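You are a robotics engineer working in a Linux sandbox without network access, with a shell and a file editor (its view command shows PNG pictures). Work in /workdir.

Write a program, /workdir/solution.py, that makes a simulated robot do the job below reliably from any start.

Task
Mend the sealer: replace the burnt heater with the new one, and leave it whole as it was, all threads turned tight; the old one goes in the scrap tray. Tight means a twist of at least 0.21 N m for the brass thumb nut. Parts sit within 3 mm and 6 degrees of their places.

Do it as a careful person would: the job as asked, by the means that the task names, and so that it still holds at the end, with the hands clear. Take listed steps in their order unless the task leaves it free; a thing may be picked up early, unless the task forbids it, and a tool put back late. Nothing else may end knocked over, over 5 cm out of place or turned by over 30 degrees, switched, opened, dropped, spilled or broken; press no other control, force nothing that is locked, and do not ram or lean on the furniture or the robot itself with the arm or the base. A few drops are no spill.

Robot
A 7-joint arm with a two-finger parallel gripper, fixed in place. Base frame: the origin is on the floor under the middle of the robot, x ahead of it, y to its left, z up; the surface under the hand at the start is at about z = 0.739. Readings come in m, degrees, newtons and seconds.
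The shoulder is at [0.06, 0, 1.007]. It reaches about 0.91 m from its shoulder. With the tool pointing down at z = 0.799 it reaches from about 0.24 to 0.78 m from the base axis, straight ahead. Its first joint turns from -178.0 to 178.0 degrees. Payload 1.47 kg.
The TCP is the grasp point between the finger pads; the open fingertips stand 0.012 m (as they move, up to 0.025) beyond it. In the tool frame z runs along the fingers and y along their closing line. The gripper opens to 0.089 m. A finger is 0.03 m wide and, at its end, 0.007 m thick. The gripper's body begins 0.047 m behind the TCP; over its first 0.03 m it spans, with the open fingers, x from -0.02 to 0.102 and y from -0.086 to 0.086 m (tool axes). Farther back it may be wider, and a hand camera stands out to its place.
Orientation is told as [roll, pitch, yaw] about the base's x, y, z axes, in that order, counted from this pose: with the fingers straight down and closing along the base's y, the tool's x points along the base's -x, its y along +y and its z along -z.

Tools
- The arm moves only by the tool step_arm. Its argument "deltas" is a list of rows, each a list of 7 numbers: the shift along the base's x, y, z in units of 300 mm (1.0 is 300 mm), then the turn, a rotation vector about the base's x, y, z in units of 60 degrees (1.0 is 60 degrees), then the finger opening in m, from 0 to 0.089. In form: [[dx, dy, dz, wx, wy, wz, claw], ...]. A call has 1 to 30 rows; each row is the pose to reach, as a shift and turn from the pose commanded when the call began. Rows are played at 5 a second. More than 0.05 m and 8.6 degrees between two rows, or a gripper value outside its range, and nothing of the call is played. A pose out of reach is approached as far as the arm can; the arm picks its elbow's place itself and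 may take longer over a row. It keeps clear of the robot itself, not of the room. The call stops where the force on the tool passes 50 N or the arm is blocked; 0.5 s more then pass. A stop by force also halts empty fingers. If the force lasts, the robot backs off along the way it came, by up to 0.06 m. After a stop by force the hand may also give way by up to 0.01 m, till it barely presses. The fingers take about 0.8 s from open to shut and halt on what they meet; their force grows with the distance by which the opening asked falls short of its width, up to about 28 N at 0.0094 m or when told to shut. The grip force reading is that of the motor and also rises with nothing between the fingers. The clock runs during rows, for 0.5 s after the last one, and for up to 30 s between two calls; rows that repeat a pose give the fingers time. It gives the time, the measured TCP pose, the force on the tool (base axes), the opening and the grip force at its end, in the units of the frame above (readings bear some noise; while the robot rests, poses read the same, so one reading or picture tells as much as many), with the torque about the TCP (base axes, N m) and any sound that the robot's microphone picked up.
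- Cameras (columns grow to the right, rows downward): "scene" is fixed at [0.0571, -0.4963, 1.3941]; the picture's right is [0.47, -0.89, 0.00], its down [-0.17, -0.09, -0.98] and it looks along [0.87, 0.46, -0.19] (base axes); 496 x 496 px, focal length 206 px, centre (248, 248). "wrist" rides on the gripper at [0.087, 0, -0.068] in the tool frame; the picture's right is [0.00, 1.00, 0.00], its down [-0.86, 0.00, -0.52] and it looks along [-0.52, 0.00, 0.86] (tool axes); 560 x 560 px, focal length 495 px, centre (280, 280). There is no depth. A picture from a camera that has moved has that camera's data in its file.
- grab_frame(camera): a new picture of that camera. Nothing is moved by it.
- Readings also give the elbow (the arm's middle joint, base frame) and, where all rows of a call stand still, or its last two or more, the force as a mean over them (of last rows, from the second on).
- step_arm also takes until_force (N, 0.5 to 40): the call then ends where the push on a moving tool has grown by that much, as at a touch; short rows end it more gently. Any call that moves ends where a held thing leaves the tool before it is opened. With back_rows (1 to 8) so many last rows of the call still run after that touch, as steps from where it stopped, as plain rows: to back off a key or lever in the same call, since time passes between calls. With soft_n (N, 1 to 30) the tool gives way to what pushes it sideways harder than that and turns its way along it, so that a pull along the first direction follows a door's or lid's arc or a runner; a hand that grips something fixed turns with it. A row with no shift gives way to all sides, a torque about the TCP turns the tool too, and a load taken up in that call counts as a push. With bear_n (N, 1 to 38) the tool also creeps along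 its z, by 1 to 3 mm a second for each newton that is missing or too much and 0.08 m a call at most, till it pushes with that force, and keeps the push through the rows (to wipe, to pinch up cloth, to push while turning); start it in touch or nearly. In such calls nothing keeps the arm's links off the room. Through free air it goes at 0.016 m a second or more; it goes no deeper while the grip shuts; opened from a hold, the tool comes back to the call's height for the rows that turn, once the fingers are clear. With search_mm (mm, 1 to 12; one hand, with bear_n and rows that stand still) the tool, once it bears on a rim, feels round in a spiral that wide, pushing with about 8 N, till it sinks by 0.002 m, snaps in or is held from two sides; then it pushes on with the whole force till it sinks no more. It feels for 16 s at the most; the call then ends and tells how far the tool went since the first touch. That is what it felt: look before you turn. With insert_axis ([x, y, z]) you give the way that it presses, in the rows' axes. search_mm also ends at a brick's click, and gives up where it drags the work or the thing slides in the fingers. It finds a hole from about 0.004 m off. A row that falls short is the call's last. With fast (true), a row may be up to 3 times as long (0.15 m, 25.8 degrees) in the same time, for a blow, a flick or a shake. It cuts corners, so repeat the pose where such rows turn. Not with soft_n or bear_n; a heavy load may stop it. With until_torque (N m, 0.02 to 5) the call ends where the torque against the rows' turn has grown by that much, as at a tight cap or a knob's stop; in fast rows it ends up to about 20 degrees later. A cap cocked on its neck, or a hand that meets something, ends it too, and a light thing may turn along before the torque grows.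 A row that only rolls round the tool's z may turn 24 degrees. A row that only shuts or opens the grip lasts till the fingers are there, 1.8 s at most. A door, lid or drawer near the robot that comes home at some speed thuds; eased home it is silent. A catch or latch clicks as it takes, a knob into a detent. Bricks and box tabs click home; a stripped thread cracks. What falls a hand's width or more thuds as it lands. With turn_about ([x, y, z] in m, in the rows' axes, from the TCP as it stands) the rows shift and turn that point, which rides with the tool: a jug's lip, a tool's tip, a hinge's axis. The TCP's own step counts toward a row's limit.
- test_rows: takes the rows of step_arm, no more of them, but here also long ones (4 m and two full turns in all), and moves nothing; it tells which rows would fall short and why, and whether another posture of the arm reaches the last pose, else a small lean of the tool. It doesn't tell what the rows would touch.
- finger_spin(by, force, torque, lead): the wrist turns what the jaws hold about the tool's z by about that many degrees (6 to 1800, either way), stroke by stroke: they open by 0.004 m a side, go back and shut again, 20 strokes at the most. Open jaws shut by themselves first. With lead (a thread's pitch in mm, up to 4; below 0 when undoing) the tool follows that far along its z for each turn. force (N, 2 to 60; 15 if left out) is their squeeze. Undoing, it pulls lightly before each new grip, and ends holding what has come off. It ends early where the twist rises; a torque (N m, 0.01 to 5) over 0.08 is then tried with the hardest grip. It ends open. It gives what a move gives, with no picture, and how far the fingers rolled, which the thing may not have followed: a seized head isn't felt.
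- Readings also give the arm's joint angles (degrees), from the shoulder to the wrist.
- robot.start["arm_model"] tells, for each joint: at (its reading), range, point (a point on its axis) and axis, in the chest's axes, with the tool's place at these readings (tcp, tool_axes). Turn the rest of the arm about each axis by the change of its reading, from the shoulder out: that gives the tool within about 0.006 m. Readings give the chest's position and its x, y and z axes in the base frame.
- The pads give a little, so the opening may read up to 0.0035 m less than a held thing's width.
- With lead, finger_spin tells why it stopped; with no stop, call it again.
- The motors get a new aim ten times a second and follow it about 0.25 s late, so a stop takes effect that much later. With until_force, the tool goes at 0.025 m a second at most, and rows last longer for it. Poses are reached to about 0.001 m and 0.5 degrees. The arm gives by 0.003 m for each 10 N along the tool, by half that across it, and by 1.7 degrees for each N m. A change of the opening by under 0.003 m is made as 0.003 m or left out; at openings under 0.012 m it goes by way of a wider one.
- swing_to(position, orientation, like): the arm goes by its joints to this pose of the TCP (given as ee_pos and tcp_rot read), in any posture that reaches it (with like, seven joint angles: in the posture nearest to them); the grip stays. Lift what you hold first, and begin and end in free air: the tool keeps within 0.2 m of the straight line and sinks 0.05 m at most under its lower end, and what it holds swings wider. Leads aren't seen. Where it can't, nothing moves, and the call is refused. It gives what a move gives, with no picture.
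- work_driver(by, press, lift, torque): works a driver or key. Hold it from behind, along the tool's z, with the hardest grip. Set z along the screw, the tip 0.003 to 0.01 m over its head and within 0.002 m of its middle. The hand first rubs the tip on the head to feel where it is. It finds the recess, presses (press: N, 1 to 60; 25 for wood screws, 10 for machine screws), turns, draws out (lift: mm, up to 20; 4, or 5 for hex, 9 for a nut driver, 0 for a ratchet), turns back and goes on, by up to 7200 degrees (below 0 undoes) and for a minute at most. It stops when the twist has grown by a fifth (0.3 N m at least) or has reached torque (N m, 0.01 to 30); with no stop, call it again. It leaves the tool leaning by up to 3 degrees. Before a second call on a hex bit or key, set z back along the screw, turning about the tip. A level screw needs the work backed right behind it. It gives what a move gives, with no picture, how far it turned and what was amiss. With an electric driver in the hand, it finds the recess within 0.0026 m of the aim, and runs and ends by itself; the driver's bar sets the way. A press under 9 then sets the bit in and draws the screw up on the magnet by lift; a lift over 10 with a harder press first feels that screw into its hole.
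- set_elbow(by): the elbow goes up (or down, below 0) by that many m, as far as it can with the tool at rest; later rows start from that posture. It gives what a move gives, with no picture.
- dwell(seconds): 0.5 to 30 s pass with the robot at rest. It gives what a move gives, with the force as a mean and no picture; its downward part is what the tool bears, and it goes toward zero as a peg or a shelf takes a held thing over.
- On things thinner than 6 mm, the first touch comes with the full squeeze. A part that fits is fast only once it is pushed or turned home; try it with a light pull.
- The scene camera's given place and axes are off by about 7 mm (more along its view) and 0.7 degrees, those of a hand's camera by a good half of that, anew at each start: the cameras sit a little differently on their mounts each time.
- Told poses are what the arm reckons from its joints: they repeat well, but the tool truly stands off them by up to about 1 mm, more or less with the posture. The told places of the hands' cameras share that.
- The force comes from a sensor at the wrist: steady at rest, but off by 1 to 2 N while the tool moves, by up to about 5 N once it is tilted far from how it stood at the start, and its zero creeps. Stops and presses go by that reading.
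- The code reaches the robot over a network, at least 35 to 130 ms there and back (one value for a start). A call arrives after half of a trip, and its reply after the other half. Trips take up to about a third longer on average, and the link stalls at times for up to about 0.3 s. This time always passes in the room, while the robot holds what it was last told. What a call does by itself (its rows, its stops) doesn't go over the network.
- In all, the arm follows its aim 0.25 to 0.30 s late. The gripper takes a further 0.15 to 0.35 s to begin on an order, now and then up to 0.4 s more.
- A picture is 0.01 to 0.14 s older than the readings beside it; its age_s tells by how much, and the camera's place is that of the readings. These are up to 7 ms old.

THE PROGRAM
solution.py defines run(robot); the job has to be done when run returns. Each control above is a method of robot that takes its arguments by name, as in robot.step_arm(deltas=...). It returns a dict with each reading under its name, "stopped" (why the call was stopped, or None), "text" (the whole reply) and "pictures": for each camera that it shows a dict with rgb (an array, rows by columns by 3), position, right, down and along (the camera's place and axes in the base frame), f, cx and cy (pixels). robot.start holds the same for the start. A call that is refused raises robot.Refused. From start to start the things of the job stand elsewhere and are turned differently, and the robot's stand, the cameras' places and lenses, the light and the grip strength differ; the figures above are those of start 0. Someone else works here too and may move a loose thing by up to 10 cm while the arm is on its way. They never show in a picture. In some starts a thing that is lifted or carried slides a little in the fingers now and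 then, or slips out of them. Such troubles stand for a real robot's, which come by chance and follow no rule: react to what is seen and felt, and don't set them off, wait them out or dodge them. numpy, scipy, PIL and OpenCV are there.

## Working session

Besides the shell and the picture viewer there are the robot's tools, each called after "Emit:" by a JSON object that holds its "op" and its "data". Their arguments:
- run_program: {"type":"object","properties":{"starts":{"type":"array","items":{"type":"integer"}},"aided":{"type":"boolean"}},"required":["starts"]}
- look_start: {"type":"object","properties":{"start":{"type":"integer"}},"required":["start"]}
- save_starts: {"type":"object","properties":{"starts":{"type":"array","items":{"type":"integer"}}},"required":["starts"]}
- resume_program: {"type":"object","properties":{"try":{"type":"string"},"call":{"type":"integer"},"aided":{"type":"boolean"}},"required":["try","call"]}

Start 0 reads:
time_s: 0.0
ee_pos: [0.4442, 0.2084, 1.1446]
tcp_rot: [0.0, 0.0, 0.0]
wrist_force: [0.1, -0.1, 0.1]
torque: [0.01, 0.01, 0.0]
finger_gap: 0.0887
grip_force: 0.0
joint angles: [33.1, -6.2, -4.2, 94.5, -0.5, 91.7, -151.1]
elbow: [0.0789, 0.0079, 1.304]
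chest position: [-0.0001, -0.0001, 1.0071]
chest axes: [[1.0, -0.0002, 0.0], [0.0002, 1.0, 0.0], [0.0, 0.0, 1.0]]
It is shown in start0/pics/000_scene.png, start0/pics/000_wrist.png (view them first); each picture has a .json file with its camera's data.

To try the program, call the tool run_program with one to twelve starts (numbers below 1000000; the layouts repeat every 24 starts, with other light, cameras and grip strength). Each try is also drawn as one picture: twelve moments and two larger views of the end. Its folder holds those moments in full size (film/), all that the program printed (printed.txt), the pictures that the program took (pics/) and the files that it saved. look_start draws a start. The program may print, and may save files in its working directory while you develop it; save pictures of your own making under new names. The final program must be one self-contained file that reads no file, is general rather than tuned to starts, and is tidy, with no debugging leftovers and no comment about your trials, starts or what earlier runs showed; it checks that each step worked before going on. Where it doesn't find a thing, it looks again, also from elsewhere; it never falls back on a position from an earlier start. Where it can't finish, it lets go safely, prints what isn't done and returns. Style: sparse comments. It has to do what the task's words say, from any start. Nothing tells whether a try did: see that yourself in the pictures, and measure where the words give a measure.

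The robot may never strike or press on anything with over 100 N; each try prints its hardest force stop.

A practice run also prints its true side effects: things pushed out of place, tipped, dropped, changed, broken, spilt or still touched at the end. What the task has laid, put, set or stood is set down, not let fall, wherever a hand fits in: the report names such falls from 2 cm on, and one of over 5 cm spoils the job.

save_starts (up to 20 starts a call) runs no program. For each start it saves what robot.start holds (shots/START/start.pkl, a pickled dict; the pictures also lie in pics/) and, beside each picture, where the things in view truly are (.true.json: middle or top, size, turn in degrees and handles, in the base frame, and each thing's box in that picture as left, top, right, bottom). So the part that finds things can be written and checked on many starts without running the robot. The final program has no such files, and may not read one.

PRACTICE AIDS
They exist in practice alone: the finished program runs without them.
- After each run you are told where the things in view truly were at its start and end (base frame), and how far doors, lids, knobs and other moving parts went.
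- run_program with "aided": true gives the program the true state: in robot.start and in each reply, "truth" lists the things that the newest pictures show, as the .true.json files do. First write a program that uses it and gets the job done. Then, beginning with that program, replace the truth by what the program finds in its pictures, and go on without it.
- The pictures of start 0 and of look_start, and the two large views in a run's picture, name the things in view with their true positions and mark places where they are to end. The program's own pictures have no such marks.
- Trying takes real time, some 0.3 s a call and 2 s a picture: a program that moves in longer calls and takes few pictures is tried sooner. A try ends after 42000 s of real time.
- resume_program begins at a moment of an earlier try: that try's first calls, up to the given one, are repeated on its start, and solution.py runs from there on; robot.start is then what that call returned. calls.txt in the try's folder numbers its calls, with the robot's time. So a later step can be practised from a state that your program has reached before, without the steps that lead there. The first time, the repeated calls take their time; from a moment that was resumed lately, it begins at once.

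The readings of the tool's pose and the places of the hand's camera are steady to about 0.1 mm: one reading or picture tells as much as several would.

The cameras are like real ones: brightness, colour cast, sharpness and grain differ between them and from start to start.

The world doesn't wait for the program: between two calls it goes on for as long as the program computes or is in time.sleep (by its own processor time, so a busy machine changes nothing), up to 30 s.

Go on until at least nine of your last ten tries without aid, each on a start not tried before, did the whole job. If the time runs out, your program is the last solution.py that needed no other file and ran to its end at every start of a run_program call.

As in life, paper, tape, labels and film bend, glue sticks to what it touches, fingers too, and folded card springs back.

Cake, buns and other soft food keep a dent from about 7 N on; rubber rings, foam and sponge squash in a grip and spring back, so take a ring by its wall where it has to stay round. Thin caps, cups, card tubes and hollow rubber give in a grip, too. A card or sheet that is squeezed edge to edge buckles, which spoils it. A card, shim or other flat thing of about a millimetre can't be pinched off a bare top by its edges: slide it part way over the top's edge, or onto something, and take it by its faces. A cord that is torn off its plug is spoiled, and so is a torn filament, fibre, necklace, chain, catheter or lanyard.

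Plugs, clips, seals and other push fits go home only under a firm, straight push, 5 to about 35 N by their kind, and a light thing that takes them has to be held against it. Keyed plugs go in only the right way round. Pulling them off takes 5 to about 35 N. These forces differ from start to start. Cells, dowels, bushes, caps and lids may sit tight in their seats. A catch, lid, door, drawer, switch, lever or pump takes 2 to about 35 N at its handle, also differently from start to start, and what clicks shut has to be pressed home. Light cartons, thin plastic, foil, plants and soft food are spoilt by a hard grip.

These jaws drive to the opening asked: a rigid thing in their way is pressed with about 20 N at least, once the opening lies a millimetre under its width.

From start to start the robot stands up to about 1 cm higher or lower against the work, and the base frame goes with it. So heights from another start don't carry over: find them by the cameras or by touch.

```bash
cd /workdir; ls -laR . | head -50; cat start0/pics/*.json; nproc; free -g; python3 -V
```

```text
.:
total 16
drwxr-xr-x  4 agent agent 4096 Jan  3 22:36 .
drwxr-xr-x 22 root  root  4096 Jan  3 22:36 ..
drwxr-xr-x  2 agent agent 4096 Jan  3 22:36 pics
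drwxr-xr-x  3 agent agent 4096 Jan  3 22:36 start0

./pics:
total 8
drwxr-xr-x 2 agent agent 4096 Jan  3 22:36 .
drwxr-xr-x 4 agent agent 4096 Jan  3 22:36 ..

./start0:
total 12
drwxr-xr-x 3 agent agent 4096 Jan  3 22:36 .
drwxr-xr-x 4 agent agent 4096 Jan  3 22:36 ..
drwxr-xr-x 2 agent agent 4096 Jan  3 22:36 pics

./start0/pics:
total 776
drwxr-xr-x 2 agent agent   4096 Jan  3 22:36 .
drwxr-xr-x 3 agent agent   4096 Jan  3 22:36 ..
-rw-r--r-- 1 agent agent    199 Jan  1  1970 000_scene.json
-rw-r--r-- 1 agent agent 391142 Jan  1  1970 000_scene.png
-rw-r--r-- 1 agent agent    196 Jan  1  1970 000_wrist.json
-rw-r--r-- 1 agent agent 384147 Jan  1  1970 000_wrist.png
{"position": [0.0571, -0.4963, 1.3941], "right": [0.4652, -0.8852, 0.0], "down": [-0.1696, -0.0891, -0.9815], "along": [0.8688, 0.4566, -0.1916], "f": 205.6, "cx": 248.0, "cy": 248.0, "age_s": 0.107}{"position": [0.3583, 0.2082, 1.2124], "right": [-0.0002, 1.0, -0.0014], "down": [0.8557, 0.0009, 0.5175], "along": [0.5175, -0.001, -0.8557], "f": 494.6, "cx": 280.0, "cy": 280.0, "age_s": 0.039}2
               total        used        free      shared  buff/cache   available
Mem:               3           0           3           0           0           3
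Swap:              0           0           0
Python 3.13.15
```

View /workdir/start0/pics/000_scene.png

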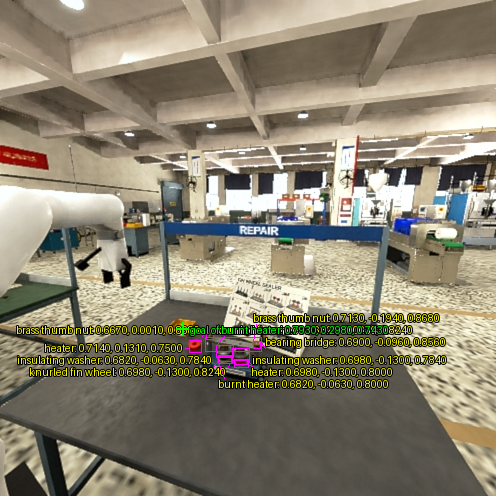

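View /workdir/start0/pics/000_wrist.png

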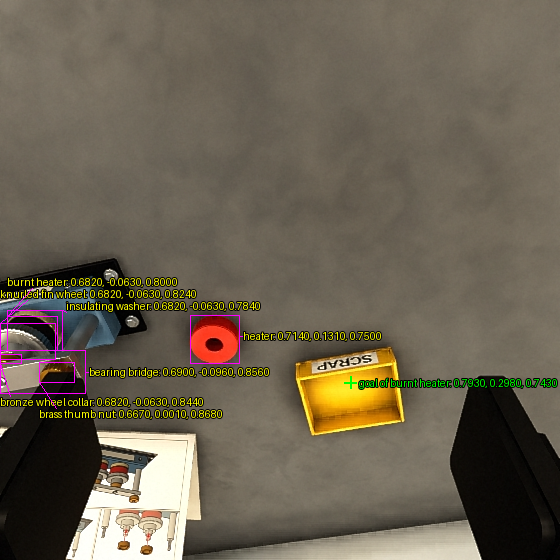

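Emit:
{"op": "save_starts", "data": {"starts": [0,1,2,3,4,5,6,7,8,9,10,11]}}

```text
shots/0: start.pkl, pics/000_scene.true.json, pics/000_wrist.true.json
shots/1: start.pkl, pics/000_scene.true.json, pics/000_wrist.true.json
shots/2: start.pkl, pics/000_scene.true.json, pics/000_wrist.true.json
shots/3: start.pkl, pics/000_scene.true.json, pics/000_wrist.true.json
shots/4: start.pkl, pics/000_scene.true.json, pics/000_wrist.true.json
shots/5: start.pkl, pics/000_scene.true.json, pics/000_wrist.true.json
shots/6: start.pkl, pics/000_scene.true.json, pics/000_wrist.true.json
shots/7: start.pkl, pics/000_scene.true.json, pics/000_wrist.true.json
shots/8: start.pkl, pics/000_scene.true.json, pics/000_wrist.true.json
shots/9: start.pkl, pics/000_scene.true.json, pics/000_wrist.true.json
shots/10: start.pkl, pics/000_scene.true.json, pics/000_wrist.true.json
shots/11: start.pkl, pics/000_scene.true.json, pics/000_wrist.true.json
```

Emit:
{"op": "look_start", "data": {"start": 1}}

```text
time_s: 0.0
ee_pos: [0.372, 0.0356, 1.1341]
tcp_rot: [0.0, 0.1, -0.1]
wrist_force: [-0.1, 0.0, 0.0]
torque: [0.01, -0.02, 0.0]
finger_gap: 0.0889
grip_force: 0.1
joint angles: [79.5, -49.2, -40.0, 114.6, -30.2, 104.8, -137.6]
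elbow: [0.0581, -0.1982, 1.229]
chest position: [0.0001, 0.0, 1.0068]
chest axes: [[1.0, 0.0, 0.0], [0.0, 1.0, 0.0], [0.0, 0.0, 1.0]]
pictures: runs/002_start1/pics/000_scene.png, runs/002_start1/pics/000_wrist.png
```

```bash
cd /workdir; cat shots/0/pics/000_scene.true.json; echo; cat shots/0/pics/000_wrist.true.json; echo; python3 -c "
import pickle
d=pickle.load(open('shots/0/start.pkl','rb'))
for k,v in d.items():
    if k!='pictures': print(k, v)
for k,v in d['pictures'].items():
    print(k, {a:(b if a!='rgb' else b.shape) for a,b in v.items()})
"; ls shots/0/pics; pip list 2>/dev/null
```

```text
{"time_s": 0.0, "things": [{"name": "insulating washer", "centre": [0.682, -0.063, 0.784], "size": [0.057, 0.057, 0.01], "yaw": -77.0, "tilt": 0, "foot_top_z": [0.779, 0.789], "box": [218, 356, 232, 363]}, {"name": "insulating washer", "centre": [0.698, -0.13, 0.784], "size": [0.057, 0.057, 0.01], "yaw": -77.0, "tilt": 0, "foot_top_z": [0.779, 0.789], "box": [234, 359, 248, 367]}, {"name": "heater", "centre": [0.714, 0.131, 0.75], "size": [0.055, 0.055, 0.022], "yaw": -47.0, "tilt": 0, "foot_top_z": [0.739, 0.761], "box": [189, 340, 201, 352]}, {"name": "heater", "centre": [0.698, -0.13, 0.8], "size": [0.055, 0.055, 0.022], "yaw": -77.0, "tilt": 0, "foot_top_z": [0.789, 0.811], "box": [234, 359, 247, 364]}, {"name": "knurled fin wheel", "centre": [0.682, -0.063, 0.824], "size": [0.068, 0.068, 0.027], "yaw": -77.0, "tilt": 0, "foot_top_z": [0.811, 0.838], "box": [216, 345, 233, 357]}, {"name": "knurled fin wheel", "centre": [0.698, -0.13, 0.824], "size": [0.068, 0.068, 0.027], "yaw": -77.0, "tilt": 0, "foot_top_z": [0.811, 0.838], "box": [232, 348, 249, 360]}, {"name": "bronze wheel collar", "centre": [0.682, -0.063, 0.844], "size": [0.032, 0.032, 0.012], "yaw": -77.0,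 "tilt": 0, "foot_top_z": [0.838, 0.85]}, {"name": "bearing bridge", "centre": [0.69, -0.096, 0.856], "size": [0.228, 0.028, 0.01], "yaw": -77.0, "tilt": 0, "foot_top_z": [0.851, 0.861], "box": [205, 337, 261, 351]}, {"name": "brass thumb nut", "centre": [0.667, 0.001, 0.868], "size": [0.03, 0.03, 0.015], "yaw": -77.0, "tilt": 0, "foot_top_z": [0.861, 0.876], "box": [206, 333, 213, 339]}, {"name": "brass thumb nut", "centre": [0.713, -0.194, 0.868], "size": [0.03, 0.03, 0.015], "yaw": -77.0, "tilt": 0, "foot_top_z": [0.861, 0.876], "box": [253, 341, 260, 348]}, {"name": "burnt heater", "centre": [0.682, -0.063, 0.8], "size": [0.055, 0.055, 0.022], "yaw": -77.0, "tilt": 0, "foot_top_z": [0.789, 0.811], "box": [218, 355, 231, 361]}, {"name": "scrap tray", "top": [0.793, 0.298, 0.743], "size": [0.108, 0.088], "yaw": -77.0}]}
{"time_s": 0.0, "things": [{"name": "insulating washer", "centre": [0.682, -0.063, 0.784], "size": [0.057, 0.057, 0.01], "yaw": -77.0, "tilt": 0, "foot_top_z": [0.779, 0.789], "box": [7, 310, 62, 350]}, {"name": "insulating washer", "centre": [0.698, -0.13, 0.784], "size": [0.057, 0.057, 0.01], "yaw": -77.0, "tilt": 0, "foot_top_z": [0.779, 0.789]}, {"name": "heater", "centre": [0.714, 0.131, 0.75], "size": [0.055, 0.055, 0.022], "yaw": -47.0, "tilt": 0, "foot_top_z": [0.739, 0.761], "box": [190, 315, 239, 363]}, {"name": "heater", "centre": [0.698, -0.13, 0.8], "size": [0.055, 0.055, 0.022], "yaw": -77.0, "tilt": 0, "foot_top_z": [0.789, 0.811]}, {"name": "knurled fin wheel", "centre": [0.682, -0.063, 0.824], "size": [0.068, 0.068, 0.027], "yaw": -77.0, "tilt": 0, "foot_top_z": [0.811, 0.838], "box": [0, 323, 55, 359]}, {"name": "knurled fin wheel", "centre": [0.698, -0.13, 0.824], "size": [0.068, 0.068, 0.027], "yaw": -77.0, "tilt": 0, "foot_top_z": [0.811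, 0.838]}, {"name": "bronze wheel collar", "centre": [0.682, -0.063, 0.844], "size": [0.032, 0.032, 0.012], "yaw": -77.0, "tilt": 0, "foot_top_z": [0.838, 0.85], "box": [0, 354, 21, 363]}, {"name": "bearing bridge", "centre": [0.69, -0.096, 0.856], "size": [0.228, 0.028, 0.01], "yaw": -77.0, "tilt": 0, "foot_top_z": [0.851, 0.861], "box": [0, 350, 85, 393]}, {"name": "brass thumb nut", "centre": [0.667, 0.001, 0.868], "size": [0.03, 0.03, 0.015], "yaw": -77.0, "tilt": 0, "foot_top_z": [0.861, 0.876], "box": [39, 362, 74, 382]}, {"name": "brass thumb nut", "centre": [0.713, -0.194, 0.868], "size": [0.03, 0.03, 0.015], "yaw": -77.0, "tilt": 0, "foot_top_z": [0.861, 0.876]}, {"name": "burnt heater", "centre": [0.682, -0.063, 0.8], "size": [0.055, 0.055, 0.022], "yaw": -77.0, "tilt": 0, "foot_top_z": [0.789, 0.811], "box": [7, 316, 57, 350]}, {"name": "scrap tray", "top": [0.793, 0.298, 0.743], "size": [0.108, 0.088], "yaw": -77.0}]}
stopped None
text time_s: 0.0
ee_pos: [0.4442, 0.2084, 1.1446]
tcp_rot: [0.0, 0.0, 0.0]
wrist_force: [0.1, -0.1, 0.1]
torque: [0.01, 0.01, 0.0]
finger_gap: 0.0887
grip_force: 0.0
joint angles: [33.1, -6.2, -4.2, 94.5, -0.5, 91.7, -151.1]
elbow: [0.0789, 0.0079, 1.304]
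chest position: [-0.0001, -0.0001, 1.0071]
chest axes: [[1.0, -0.0002, 0.0], [0.0002, 1.0, 0.0], [0.0, 0.0, 1.0]]
time_s 0.0
ee_pos [0.4442, 0.2084, 1.1446]
tcp_rot [0.0, 0.0, 0.0]
wrist_force [0.1, -0.1, 0.1]
torque [0.01, 0.01, 0.0]
finger_gap 0.0887
grip_force 0.0
joint angles [33.1, -6.2, -4.2, 94.5, -0.5, 91.7, -151.1]
elbow [0.0789, 0.0079, 1.304]
chest position [-0.0001, -0.0001, 1.0071]
chest axes [[1.0, -0.0002, 0.0], [0.0002, 1.0, 0.0], [0.0, 0.0, 1.0]]
arm_model {'at': [33.07, -6.16, -4.18, 94.46, -0.48, 91.65, -151.08], 'range': [[-175.0, 175.0], [-116.0, 118.0], [-175.0, 175.0], [-3.0, 181.0], [-175.0, 175.0], [-95.0, 178.0], [-175.0, 175.0]], 'point': [[0.06, 0.0, 0.0], [0.06, 0.0, 0.0], [0.0337, -0.0172, 0.2913], [0.0794, 0.008, 0.2969], [0.3774, 0.1719, 0.3844], [0.3774, 0.1719, 0.3844], [0.444, 0.2086, 0.2875]], 'axis': [[0.0, 0.0, 1.0], [-0.5457, 0.838, 0.0], [-0.0899, -0.0586, 0.9942], [-0.4835, 0.8753, 0.0078], [0.875, 0.4832, 0.0293], [-0.4833, 0.8754, -0.0006], [0.0007, -0.0003, -1.0]], 'slides': [False, False, False, False, False, False, False], 'tcp': [0.4441, 0.2086, 0.1377], 'tool_axes': [[-1.0, 0.0003, -0.0007], [0.0003, 1.0, -0.0003], [0.0007, -0.0003, -1.0]]}
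scene {'position': array([ 0.0571, -0.4963,  1.3941]), 'right': array([ 0.4652, -0.8852,  0.    ]), 'down': array([-0.1696, -0.0891, -0.9815]), 'along': array([ 0.8688,  0.4566, -0.1916]), 'f': 205.6, 'cx': 248.0, 'cy': 248.0, 'age_s': 0.107, 'rgb': (496, 496, 3)}
wrist {'position': array([0.3583, 0.2082, 1.2124]), 'right': array([-2.0e-04,  1.0e+00, -1.4e-03]), 'down': array([0.8557, 0.0009, 0.5175]), 'along': array([ 0.5175, -0.001 , -0.8557]), 'f': 494.6, 'cx': 280.0, 'cy': 280.0, 'age_s': 0.039, 'rgb': (560, 560, 3)}
000_scene.json
000_scene.png
000_scene.true.json
000_wrist.json
000_wrist.png
000_wrist.true.json
```

```bash
cd /workdir; python3 -c "
from PIL import Image
W=Image.new('RGB',(560*3,560*2))
for j in range(2):
  for i in range(6):
    W.paste(Image.open(f'shots/{i+6*j}/pics/000_wrist.png'),((i%3)*560,(i//3)*560))
  W.save(f'pics/w{j}.png')
W=Image.new('RGB',(496*3,496*2))
for j in range(2):
  for i in range(6):
    W.paste(Image.open(f'shots/{i+6*j}/pics/000_scene.png'),((i%3)*496,(i//3)*496))
  W.save(f'pics/s{j}.png')
"
```

```text
(no output)
```

View /workdir/pics/w0.png

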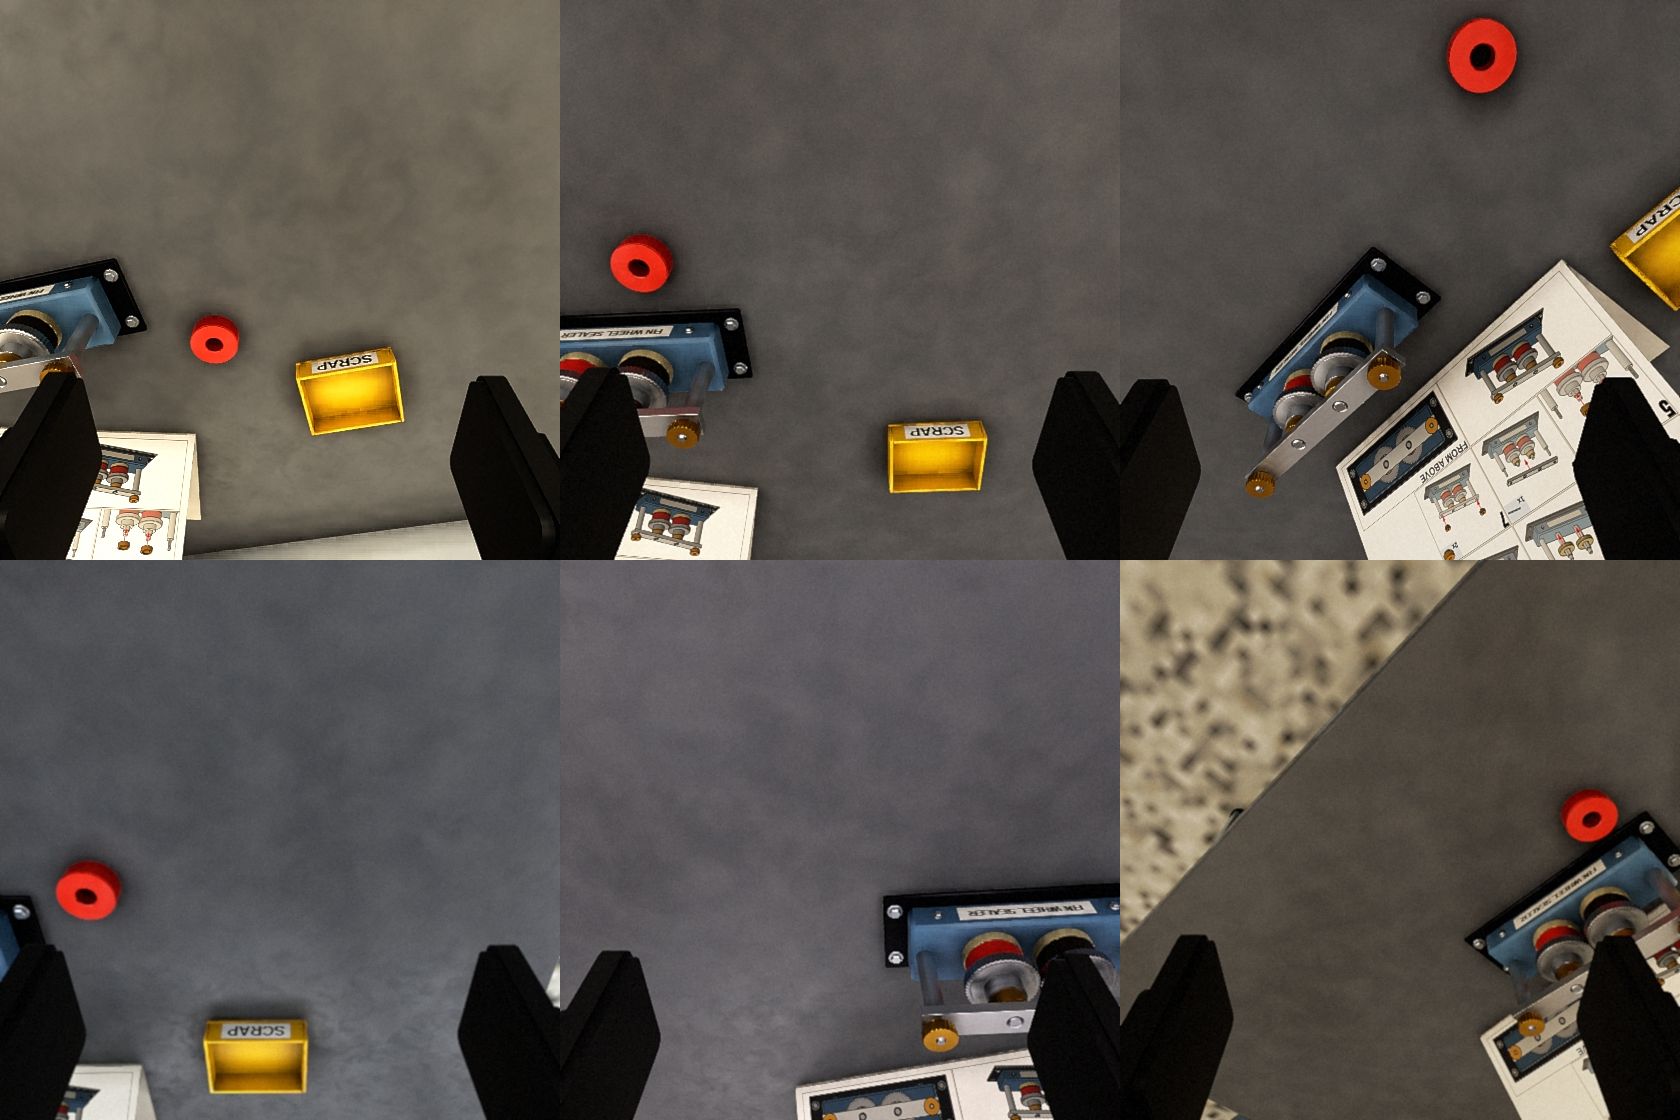

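View /workdir/pics/w1.png

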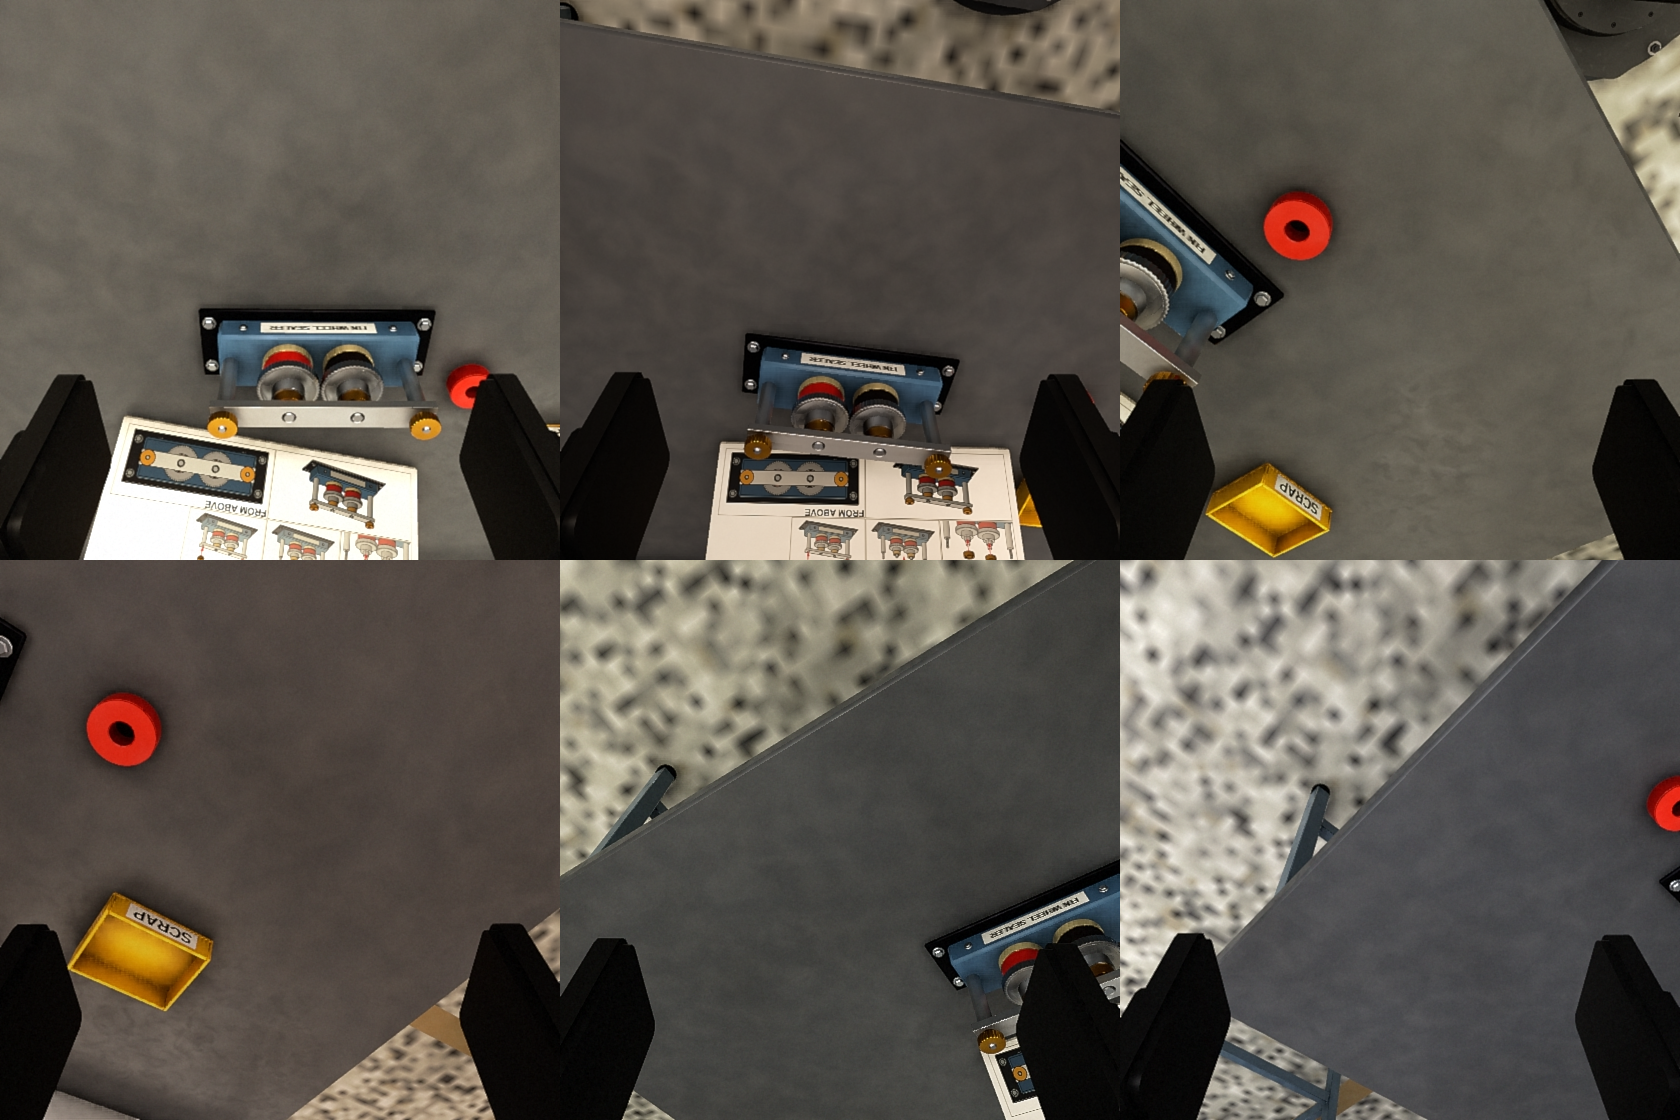

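View /workdir/pics/s0.png

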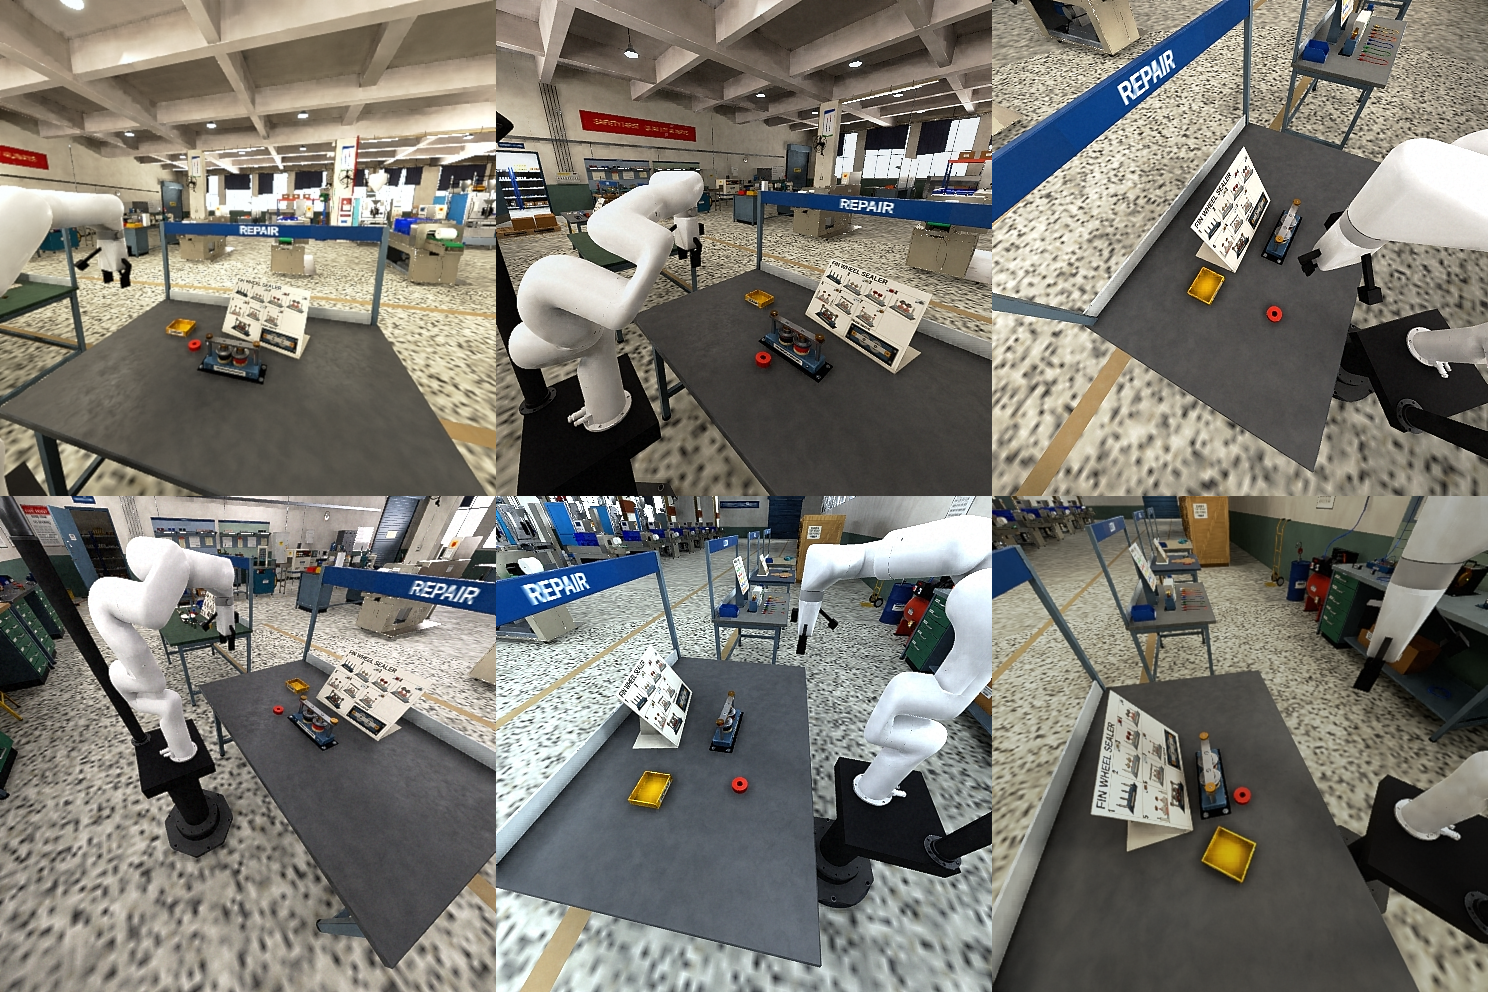

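Emit:
{"op": "save_starts", "data": {"starts": [12,13,14,15,16,17,18,19,20,21,22,23]}}

```text
shots/12: start.pkl, pics/000_scene.true.json, pics/000_wrist.true.json
shots/13: start.pkl, pics/000_scene.true.json, pics/000_wrist.true.json
shots/14: start.pkl, pics/000_scene.true.json, pics/000_wrist.true.json
shots/15: start.pkl, pics/000_scene.true.json, pics/000_wrist.true.json
shots/16: start.pkl, pics/000_scene.true.json, pics/000_wrist.true.json
shots/17: start.pkl, pics/000_scene.true.json, pics/000_wrist.true.json
shots/18: start.pkl, pics/000_scene.true.json, pics/000_wrist.true.json
shots/19: start.pkl, pics/000_scene.true.json, pics/000_wrist.true.json
shots/20: start.pkl, pics/000_scene.true.json, pics/000_wrist.true.json
shots/21: start.pkl, pics/000_scene.true.json, pics/000_wrist.true.json
shots/22: start.pkl, pics/000_scene.true.json, pics/000_wrist.true.json
shots/23: start.pkl, pics/000_scene.true.json, pics/000_wrist.true.json
```

```bash
cd /workdir; cat > tab.py <<'E'
import json,pickle,numpy as np
for s in range(24):
    d=pickle.load(open(f'shots/{s}/start.pkl','rb'))
    T=json.load(open(f'shots/{s}/pics/000_scene.true.json'))['things']
    print('---',s,d['ee_pos'],d['tcp_rot'],d['joint angles'], 'f',d['pictures']['wrist']['f'],d['pictures']['scene']['f'])
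    o=[]
    for t in T:
        p=t.get('centre',t.get('top'))
        if t['name'] in('bearing bridge','burnt heater','scrap tray') or (t['name']=='heater' and p[2]<0.775):
            o.append(f"{t['name'][:7]} {p} r={np.hypot(*p[:2]):.2f} y{t['yaw']:.0f} {t['size']}")
    print('   '+' | '.join(o))
E
python3 tab.py
```

```text
--- 0 [0.4442, 0.2084, 1.1446] [0.0, 0.0, 0.0] [33.1, -6.2, -4.2, 94.5, -0.5, 91.7, -151.1] f 494.6 205.6
   heater [0.714, 0.131, 0.75] r=0.73 y-47 [0.055, 0.055, 0.022] | bearing [0.69, -0.096, 0.856] r=0.70 y-77 [0.228, 0.028, 0.01] | burnt h [0.682, -0.063, 0.8] r=0.68 y-77 [0.055, 0.055, 0.022] | scrap t [0.793, 0.298, 0.743] r=0.85 y-77 [0.108, 0.088]
--- 1 [0.372, 0.0356, 1.1341] [0.0, 0.1, -0.1] [79.5, -49.2, -40.0, 114.6, -30.2, 104.8, -137.6] f 494.6 231.8
   heater [0.537, -0.164, 0.76] r=0.56 y-85 [0.055, 0.055, 0.022] | bearing [0.656, -0.207, 0.866] r=0.69 y-86 [0.228, 0.028, 0.01] | burnt h [0.654, -0.172, 0.81] r=0.68 y-86 [0.055, 0.055, 0.022] | scrap t [0.824, 0.164, 0.753] r=0.84 y-86 [0.108, 0.088]
--- 2 [0.3305, 0.4191, 1.1379] [0.0, 0.0, -0.1] [57.0, 6.3, 0.2, 81.2, 0.0, 92.5, -122.8] f 494.6 204.0
   heater [0.297, 0.494, 0.751] r=0.58 y-172 [0.055, 0.055, 0.022] | bearing [0.618, 0.346, 0.857] r=0.71 y-41 [0.228, 0.028, 0.01] | burnt h [0.592, 0.368, 0.801] r=0.70 y-41 [0.055, 0.055, 0.022] | scrap t [0.469, 0.725, 0.744] r=0.86 y-41 [0.108, 0.088]
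--- 3 [0.4046, 0.2246, 1.0794] [0.0, 0.0, 0.0] [49.6, -13.6, -14.4, 112.2, -3.4, 80.9, -143.9] f 494.6 190.5
   heater [0.607, 0.042, 0.756] r=0.61 y150 [0.055, 0.055, 0.022] | bearing [0.671, -0.16, 0.862] r=0.69 y-89 [0.228, 0.028, 0.01] | scrap t [0.858, 0.202, 0.749] r=0.88 y-89 [0.108, 0.088]
--- 4 [0.3908, -0.3611, 1.0678] [-0.1, 0.1, 0.0] [-95.6, 3.1, 49.6, 98.0, -2.5, 80.0, 134.4] f 494.6 210.4
   heater [0.515, 0.101, 0.743] r=0.52 y56 [0.055, 0.055, 0.022] | bearing [0.648, -0.179, 0.849] r=0.67 y-86 [0.228, 0.028, 0.01] | burnt h [0.646, -0.144, 0.793] r=0.66 y-86 [0.055, 0.055, 0.022] | scrap t [0.81, 0.195, 0.736] r=0.83 y-86 [0.108, 0.088]
--- 5 [0.3907, 0.0316, 1.1585] [0.1, 0.0, 0.0] [88.2, -49.2, -43.3, 106.6, -33.5, 109.9, -136.1] f 494.6 200.9
   heater [0.563, 0.244, 0.746] r=0.61 y-91 [0.055, 0.055, 0.022] | bearing [0.694, 0.249, 0.852] r=0.74 y-45 [0.228, 0.028, 0.01] | burnt h [0.669, 0.274, 0.796] r=0.72 y-45 [0.055, 0.055, 0.022] | scrap t [0.497, 0.409, 0.739] r=0.64 y-170 [0.108, 0.088]
--- 6 [0.3655, -0.3019, 1.1342] [0.2, -0.1, 0.0] [-21.0, -8.7, -21.3, 98.1, -2.9, 90.0, 138.0] f 494.6 237.0
   heater [0.712, -0.06, 0.743] r=0.71 y-22 [0.055, 0.055, 0.022] | bearing [0.649, -0.258, 0.849] r=0.70 y-91 [0.228, 0.028, 0.01] | burnt h [0.65, -0.224, 0.793] r=0.69 y-91 [0.055, 0.055, 0.022] | scrap t [0.844, 0.099, 0.736] r=0.85 y-91 [0.108, 0.088]
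--- 7 [0.2664, -0.3528, 1.1552] [0.0, 0.0, -0.1] [-58.3, -11.1, -1.1, 97.8, -0.3, 93.3, 120.6] f 494.6 166.2
   heater [0.666, -0.046, 0.745] r=0.67 y-3 [0.055, 0.055, 0.022] | bearing [0.623, -0.345, 0.851] r=0.71 y-99 [0.228, 0.028, 0.01] | burnt h [0.629, -0.311, 0.795] r=0.70 y-99 [0.055, 0.055, 0.022] | scrap t [0.866, -0.019, 0.738] r=0.87 y-99 [0.108, 0.088]
--- 8 [0.1415, -0.3829, 1.0746] [0.1, 0.0, -0.1] [-77.6, -16.9, -0.3, 116.6, -0.1, 80.4, 102.2] f 494.6 201.8
   heater [0.238, -0.472, 0.749] r=0.53 y96 [0.055, 0.055, 0.022] | bearing [0.236, -0.618, 0.855] r=0.66 y-143 [0.228, 0.028, 0.01] | burnt h [0.264, -0.597, 0.799] r=0.65 y-143 [0.055, 0.055, 0.022] | scrap t [0.638, -0.551, 0.742] r=0.84 y-143 [0.108, 0.088]
--- 9 [0.4888, -0.2128, 1.0876] [0.0, -0.1, 0.0] [-24.9, 0.1, -1.4, 97.1, 0.0, 82.8, 153.6] f 494.6 189.9
   heater [0.543, -0.339, 0.757] r=0.64 y-94 [0.055, 0.055, 0.022] | bearing [0.432, -0.545, 0.863] r=0.70 y-125 [0.228, 0.028, 0.01] | scrap t [0.795, -0.361, 0.75] r=0.87 y-125 [0.108, 0.088]
--- 10 [0.3896, -0.0937, 1.1617] [-0.1, 0.0, 0.0] [-89.5, -40.8, 43.3, 105.3, 27.6, 104.9, 133.7] f 494.6 238.4
   heater [0.595, 0.365, 0.759] r=0.70 y62 [0.055, 0.055, 0.022] | bearing [0.722, 0.165, 0.865] r=0.74 y-58 [0.228, 0.028, 0.01] | burnt h [0.703, 0.194, 0.809] r=0.73 y-58 [0.055, 0.055, 0.022] | scrap t [0.689, 0.57, 0.752] r=0.89 y-58 [0.108, 0.088]
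--- 11 [0.3878, -0.0738, 1.1448] [0.0, 0.0, -0.1] [-90.6, -46.8, 43.7, 109.3, 31.6, 105.7, 132.1] f 494.6 202.2
   heater [0.537, 0.222, 0.746] r=0.58 y35 [0.055, 0.055, 0.022] | bearing [0.577, 0.364, 0.852] r=0.68 y-42 [0.228, 0.028, 0.01] | scrap t [0.36, 0.497, 0.739] r=0.61 y-100 [0.108, 0.088]
--- 12 [0.4349, 0.0145, 1.1647] [0.0, 0.0, -0.1] [-86.5, -43.6, 51.1, 98.7, 34.4, 108.6, 147.9] f 494.6 222.0
   heater [0.54, -0.283, 0.755] r=0.61 y129 [0.055, 0.055, 0.022] | bearing [0.669, -0.239, 0.861] r=0.71 y-95 [0.228, 0.028, 0.01] | burnt h [0.672, -0.204, 0.805] r=0.70 y-95 [0.055, 0.055, 0.022] | scrap t [0.888, 0.104, 0.748] r=0.89 y-95 [0.108, 0.088]
--- 13 [0.4392, -0.1547, 1.1407] [0.0, 0.0, 0.0] [-45.5, -12.4, 19.8, 100.6, 4.2, 91.2, 154.0] f 494.6 256.0
   heater [0.552, -0.607, 0.756] r=0.82 y-42 [0.055, 0.055, 0.022] | bearing [0.492, -0.492, 0.862] r=0.70 y-133 [0.228, 0.028, 0.01] | scrap t [0.669, -0.256, 0.749] r=0.72 y-33 [0.108, 0.088]
--- 14 [0.4067, -0.0327, 1.1445] [0.0, 0.0, 0.0] [-89.2, -48.5, 46.4, 107.2, 34.6, 107.4, 137.2] f 494.6 220.3
   heater [0.635, -0.001, 0.749] r=0.64 y98 [0.055, 0.055, 0.022] | bearing [0.733, 0.093, 0.855] r=0.74 y-55 [0.228, 0.028, 0.01] | burnt h [0.713, 0.122, 0.799] r=0.72 y-55 [0.055, 0.055, 0.022] | scrap t [0.551, 0.288, 0.742] r=0.62 y83 [0.108, 0.088]
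--- 15 [0.3882, 0.1867, 1.152] [0.0, -0.1, 0.0] [70.7, -21.1, -31.3, 103.7, -10.8, 94.3, -139.7] f 494.6 244.6
   heater [0.434, 0.369, 0.75] r=0.57 y-116 [0.055, 0.055, 0.022] | bearing [0.553, 0.43, 0.856] r=0.70 y-33 [0.228, 0.028, 0.01] | burnt h [0.523, 0.448, 0.8] r=0.69 y-33 [0.055, 0.055, 0.022] | scrap t [0.355, 0.613, 0.743] r=0.71 y-125 [0.108, 0.088]
--- 16 [0.3572, -0.0682, 1.0914] [0.0, -0.1, 0.1] [-115.2, -78.0, 39.6, 120.1, 48.3, 123.1, 106.0] f 494.6 250.4
   heater [0.708, -0.35, 0.752] r=0.79 y-10 [0.055, 0.055, 0.022] | bearing [0.606, -0.325, 0.858] r=0.69 y-104 [0.228, 0.028, 0.01] | burnt h [0.615, -0.292, 0.802] r=0.68 y-104 [0.055, 0.055, 0.022] | scrap t [0.88, -0.024, 0.745] r=0.88 y-104 [0.108, 0.088]
--- 17 [0.4738, -0.2407, 1.1474] [0.0, 0.0, 0.0] [-19.6, 2.5, -11.0, 84.3, 0.5, 93.2, 149.4] f 494.6 217.5
   heater [0.448, -0.215, 0.76] r=0.50 y103 [0.055, 0.055, 0.022] | bearing [0.621, -0.317, 0.866] r=0.70 y-93 [0.228, 0.028, 0.01] | burnt h [0.623, -0.282, 0.81] r=0.68 y-93 [0.055, 0.055, 0.022] | scrap t [0.83, 0.032, 0.753] r=0.83 y-93 [0.108, 0.088]
--- 18 [0.4681, -0.1906, 1.1222] [0.0, 0.0, 0.0] [-25.8, -4.5, 0.7, 96.4, 0.1, 88.0, 154.9] f 494.6 210.7
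   heater [0.548, 0.123, 0.742] r=0.56 y-74 [0.055, 0.055, 0.022] | bearing [0.682, 0.154, 0.848] r=0.70 y-54 [0.228, 0.028, 0.01] | scrap t [0.628, 0.558, 0.735] r=0.84 y-54 [0.108, 0.088]
--- 19 [0.4138, 0.2442, 1.1032] [0.0, 0.0, 0.0] [38.2, -9.1, -3.2, 104.4, -0.5, 84.7, -145.0] f 494.6 249.6
   heater [0.498, -0.149, 0.754] r=0.52 y40 [0.055, 0.055, 0.022] | bearing [0.673, -0.194, 0.86] r=0.70 y-82 [0.228, 0.028, 0.01] | burnt h [0.669, -0.16, 0.804] r=0.69 y-82 [0.055, 0.055, 0.022] | scrap t [0.812, 0.188, 0.747] r=0.83 y-82 [0.108, 0.088]
--- 20 [0.3844, -0.0159, 1.1333] [0.0, 0.1, 0.0] [-94.3, -60.2, 42.9, 111.4, 40.4, 114.3, 129.7] f 494.6 166.2
   heater [0.474, 0.42, 0.746] r=0.63 y-54 [0.055, 0.055, 0.022] | bearing [0.646, 0.25, 0.852] r=0.69 y-50 [0.228, 0.028, 0.01] | burnt h [0.624, 0.277, 0.796] r=0.68 y-50 [0.055, 0.055, 0.022] | scrap t [0.557, 0.648, 0.739] r=0.85 y-50 [0.108, 0.088]
--- 21 [0.1653, 0.3272, 1.0525] [-0.3, -0.1, -0.2] [72.0, -26.2, 0.2, 127.9, -0.1, 78.5, -107.6] f 494.6 191.2
   heater [0.567, 0.117, 0.743] r=0.58 y160 [0.055, 0.055, 0.022] | bearing [0.675, 0.205, 0.849] r=0.71 y-52 [0.228, 0.028, 0.01] | burnt h [0.653, 0.232, 0.793] r=0.69 y-52 [0.055, 0.055, 0.022] | scrap t [0.6, 0.605, 0.736] r=0.85 y-52 [0.108, 0.088]
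--- 22 [0.2937, -0.3599, 1.1218] [0.0, 0.1, -0.1] [-56.5, -8.6, -0.4, 100.8, -0.1, 87.8, 123.2] f 494.6 190.7
   heater [0.326, -0.532, 0.742] r=0.62 y154 [0.055, 0.055, 0.022] | bearing [0.448, -0.555, 0.848] r=0.71 y-122 [0.228, 0.028, 0.01] | burnt h [0.467, -0.525, 0.792] r=0.70 y-122 [0.055, 0.055, 0.022] | scrap t [0.799, -0.348, 0.735] r=0.87 y-122 [0.108, 0.088]
--- 23 [0.3761, -0.0263, 1.1268] [0.1, 0.1, -0.1] [85.9, -61.8, -42.1, 113.8, -40.3, 114.1, -136.3] f 494.6 166.2
   heater [0.53, 0.397, 0.743] r=0.66 y-115 [0.055, 0.055, 0.022] | bearing [0.643, 0.206, 0.849] r=0.68 y-58 [0.228, 0.028, 0.01] | burnt h [0.624, 0.236, 0.793] r=0.67 y-58 [0.055, 0.055, 0.022] | scrap t [0.612, 0.612, 0.736] r=0.87 y-58 [0.108, 0.088]
```

```bash
cd /workdir; cat > base.py <<'E'
import numpy as np
from scipy.spatial.transform import Rotation as Rot
import pickle

DOWN = np.diag([-1.0, 1.0, -1.0])
UP = np.array([0.0, 0.0, 1.0])

def tool_rot(yaw, lean=0.0):
    return Rot.from_euler('yz', [-lean, yaw], degrees=True).as_matrix() @ DOWN

class Arm:
    def __init__(self, robot):
        self.robot = robot
        self.take(robot.start)
        self.p = self.pos.copy()
        self.R = self.rot.copy()
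        self.claw = min(0.089, robot.start['finger_gap'] + 0.0003)
        self.n = 0
    def take(self, r):
        self.r = r
        self.pos = np.array(r['ee_pos'], float)
        self.rot = Rot.from_euler('xyz', r['tcp_rot'], degrees=True).as_matrix() @ DOWN
        return r
    def rows(self, p, R, claw, step=0.04, turn=8.0, hold=0):
        d = p - self.p
        w = Rot.from_matrix(R @ self.R.T).as_rotvec(degrees=True)
        n = int(max(1, np.ceil(np.linalg.norm(d) / step), np.ceil(np.linalg.norm(w) / turn)))
        rows = [[*(d * k / n / 0.3), *(w * k / n / 60), claw] for k in range(1, n + 1)]
        return [list(map(float, r)) for r in rows + rows[-1:] * hold]
    def move(self, p=None, R=None, claw=None, step=0.04, turn=8.0, hold=0, **kw):
        p = self.p if p is None else np.array(p, float)
        R = self.R if R is None else R
        self.claw = self.claw if claw is None else claw
        r = self.take(self.robot.step_arm(deltas=self.rows(p, R, self.claw, step, turn, hold), **kw))
        if r['stopped'] or kw:
            self.p, self.R = self.pos.copy(), self.rot.copy()
        else:
            self.p, self.R = p, R
        return r
    def snap(self, name):
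        r = self.robot.grab_frame(camera='wrist')
        pickle.dump(r, open(name + '.pkl', 'wb'))
        return r

def thing(r, name):
    return [t for t in r['truth'] if t['name'] == name]
E
cat base.py > solution.py; cat >> solution.py <<'E'
def run(robot):
    a = Arm(robot)
    print(robot.start['truth'])
    b = thing(robot.start, 'bearing bridge')[0]
    c = np.array(b['centre']); yaw = b['yaw'] + 90
    n = np.array([np.cos(np.radians(yaw)), np.sin(np.radians(yaw)), 0]); u = np.cross(UP, n)
    r = a.move(c - 0.10 * n + UP * 0.22, tool_rot(yaw, 20))
    print(r['text']); print(r.keys(), r['pictures'].keys())
    a.snap('a0')
    r = a.move(c - 0.02 * n + UP * 0.15+0.07*u, tool_rot(yaw, 25)); print(r['text'])
    a.snap('a1')
    r = a.move(c - 0.02 * n + UP * 0.15-0.07*u, tool_rot(yaw, 25)); print(r['text'])
    a.snap('a2')
    r = a.move(c - 0.08 * n + UP * 0.08, tool_rot(yaw, 0)); print(r['text'])
    a.snap('a3')
    r = a.move(c - 0.16 * n + UP * 0.0, tool_rot(yaw, 30)); print(r['text'])
    a.snap('a4')
    r = a.move(c - 0.08 * n + UP * 0.02+0.05*u, tool_rot(yaw, 40)); print(r['text'])
    a.snap('a5')
    r = a.move(c - 0.08 * n + UP * 0.08, tool_rot(yaw, 0))
    r = a.move(c + 0.1 * u + UP * 0.06, tool_rot(yaw, 0)); print(r['text'])
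    a.snap('a6')
    r = a.move(c + UP * 0.06, tool_rot(yaw, 0)); print(r['text'])
    r = a.snap('a7'); print(r['text'])
    print(robot.test_rows(deltas=[[0.5,0,0,0,0,0,0.089]])['text'])
    print(robot.test_rows(deltas=[[0,0,0.3,0,0,0,0.089]]))
E
```

```text
(no output)
```

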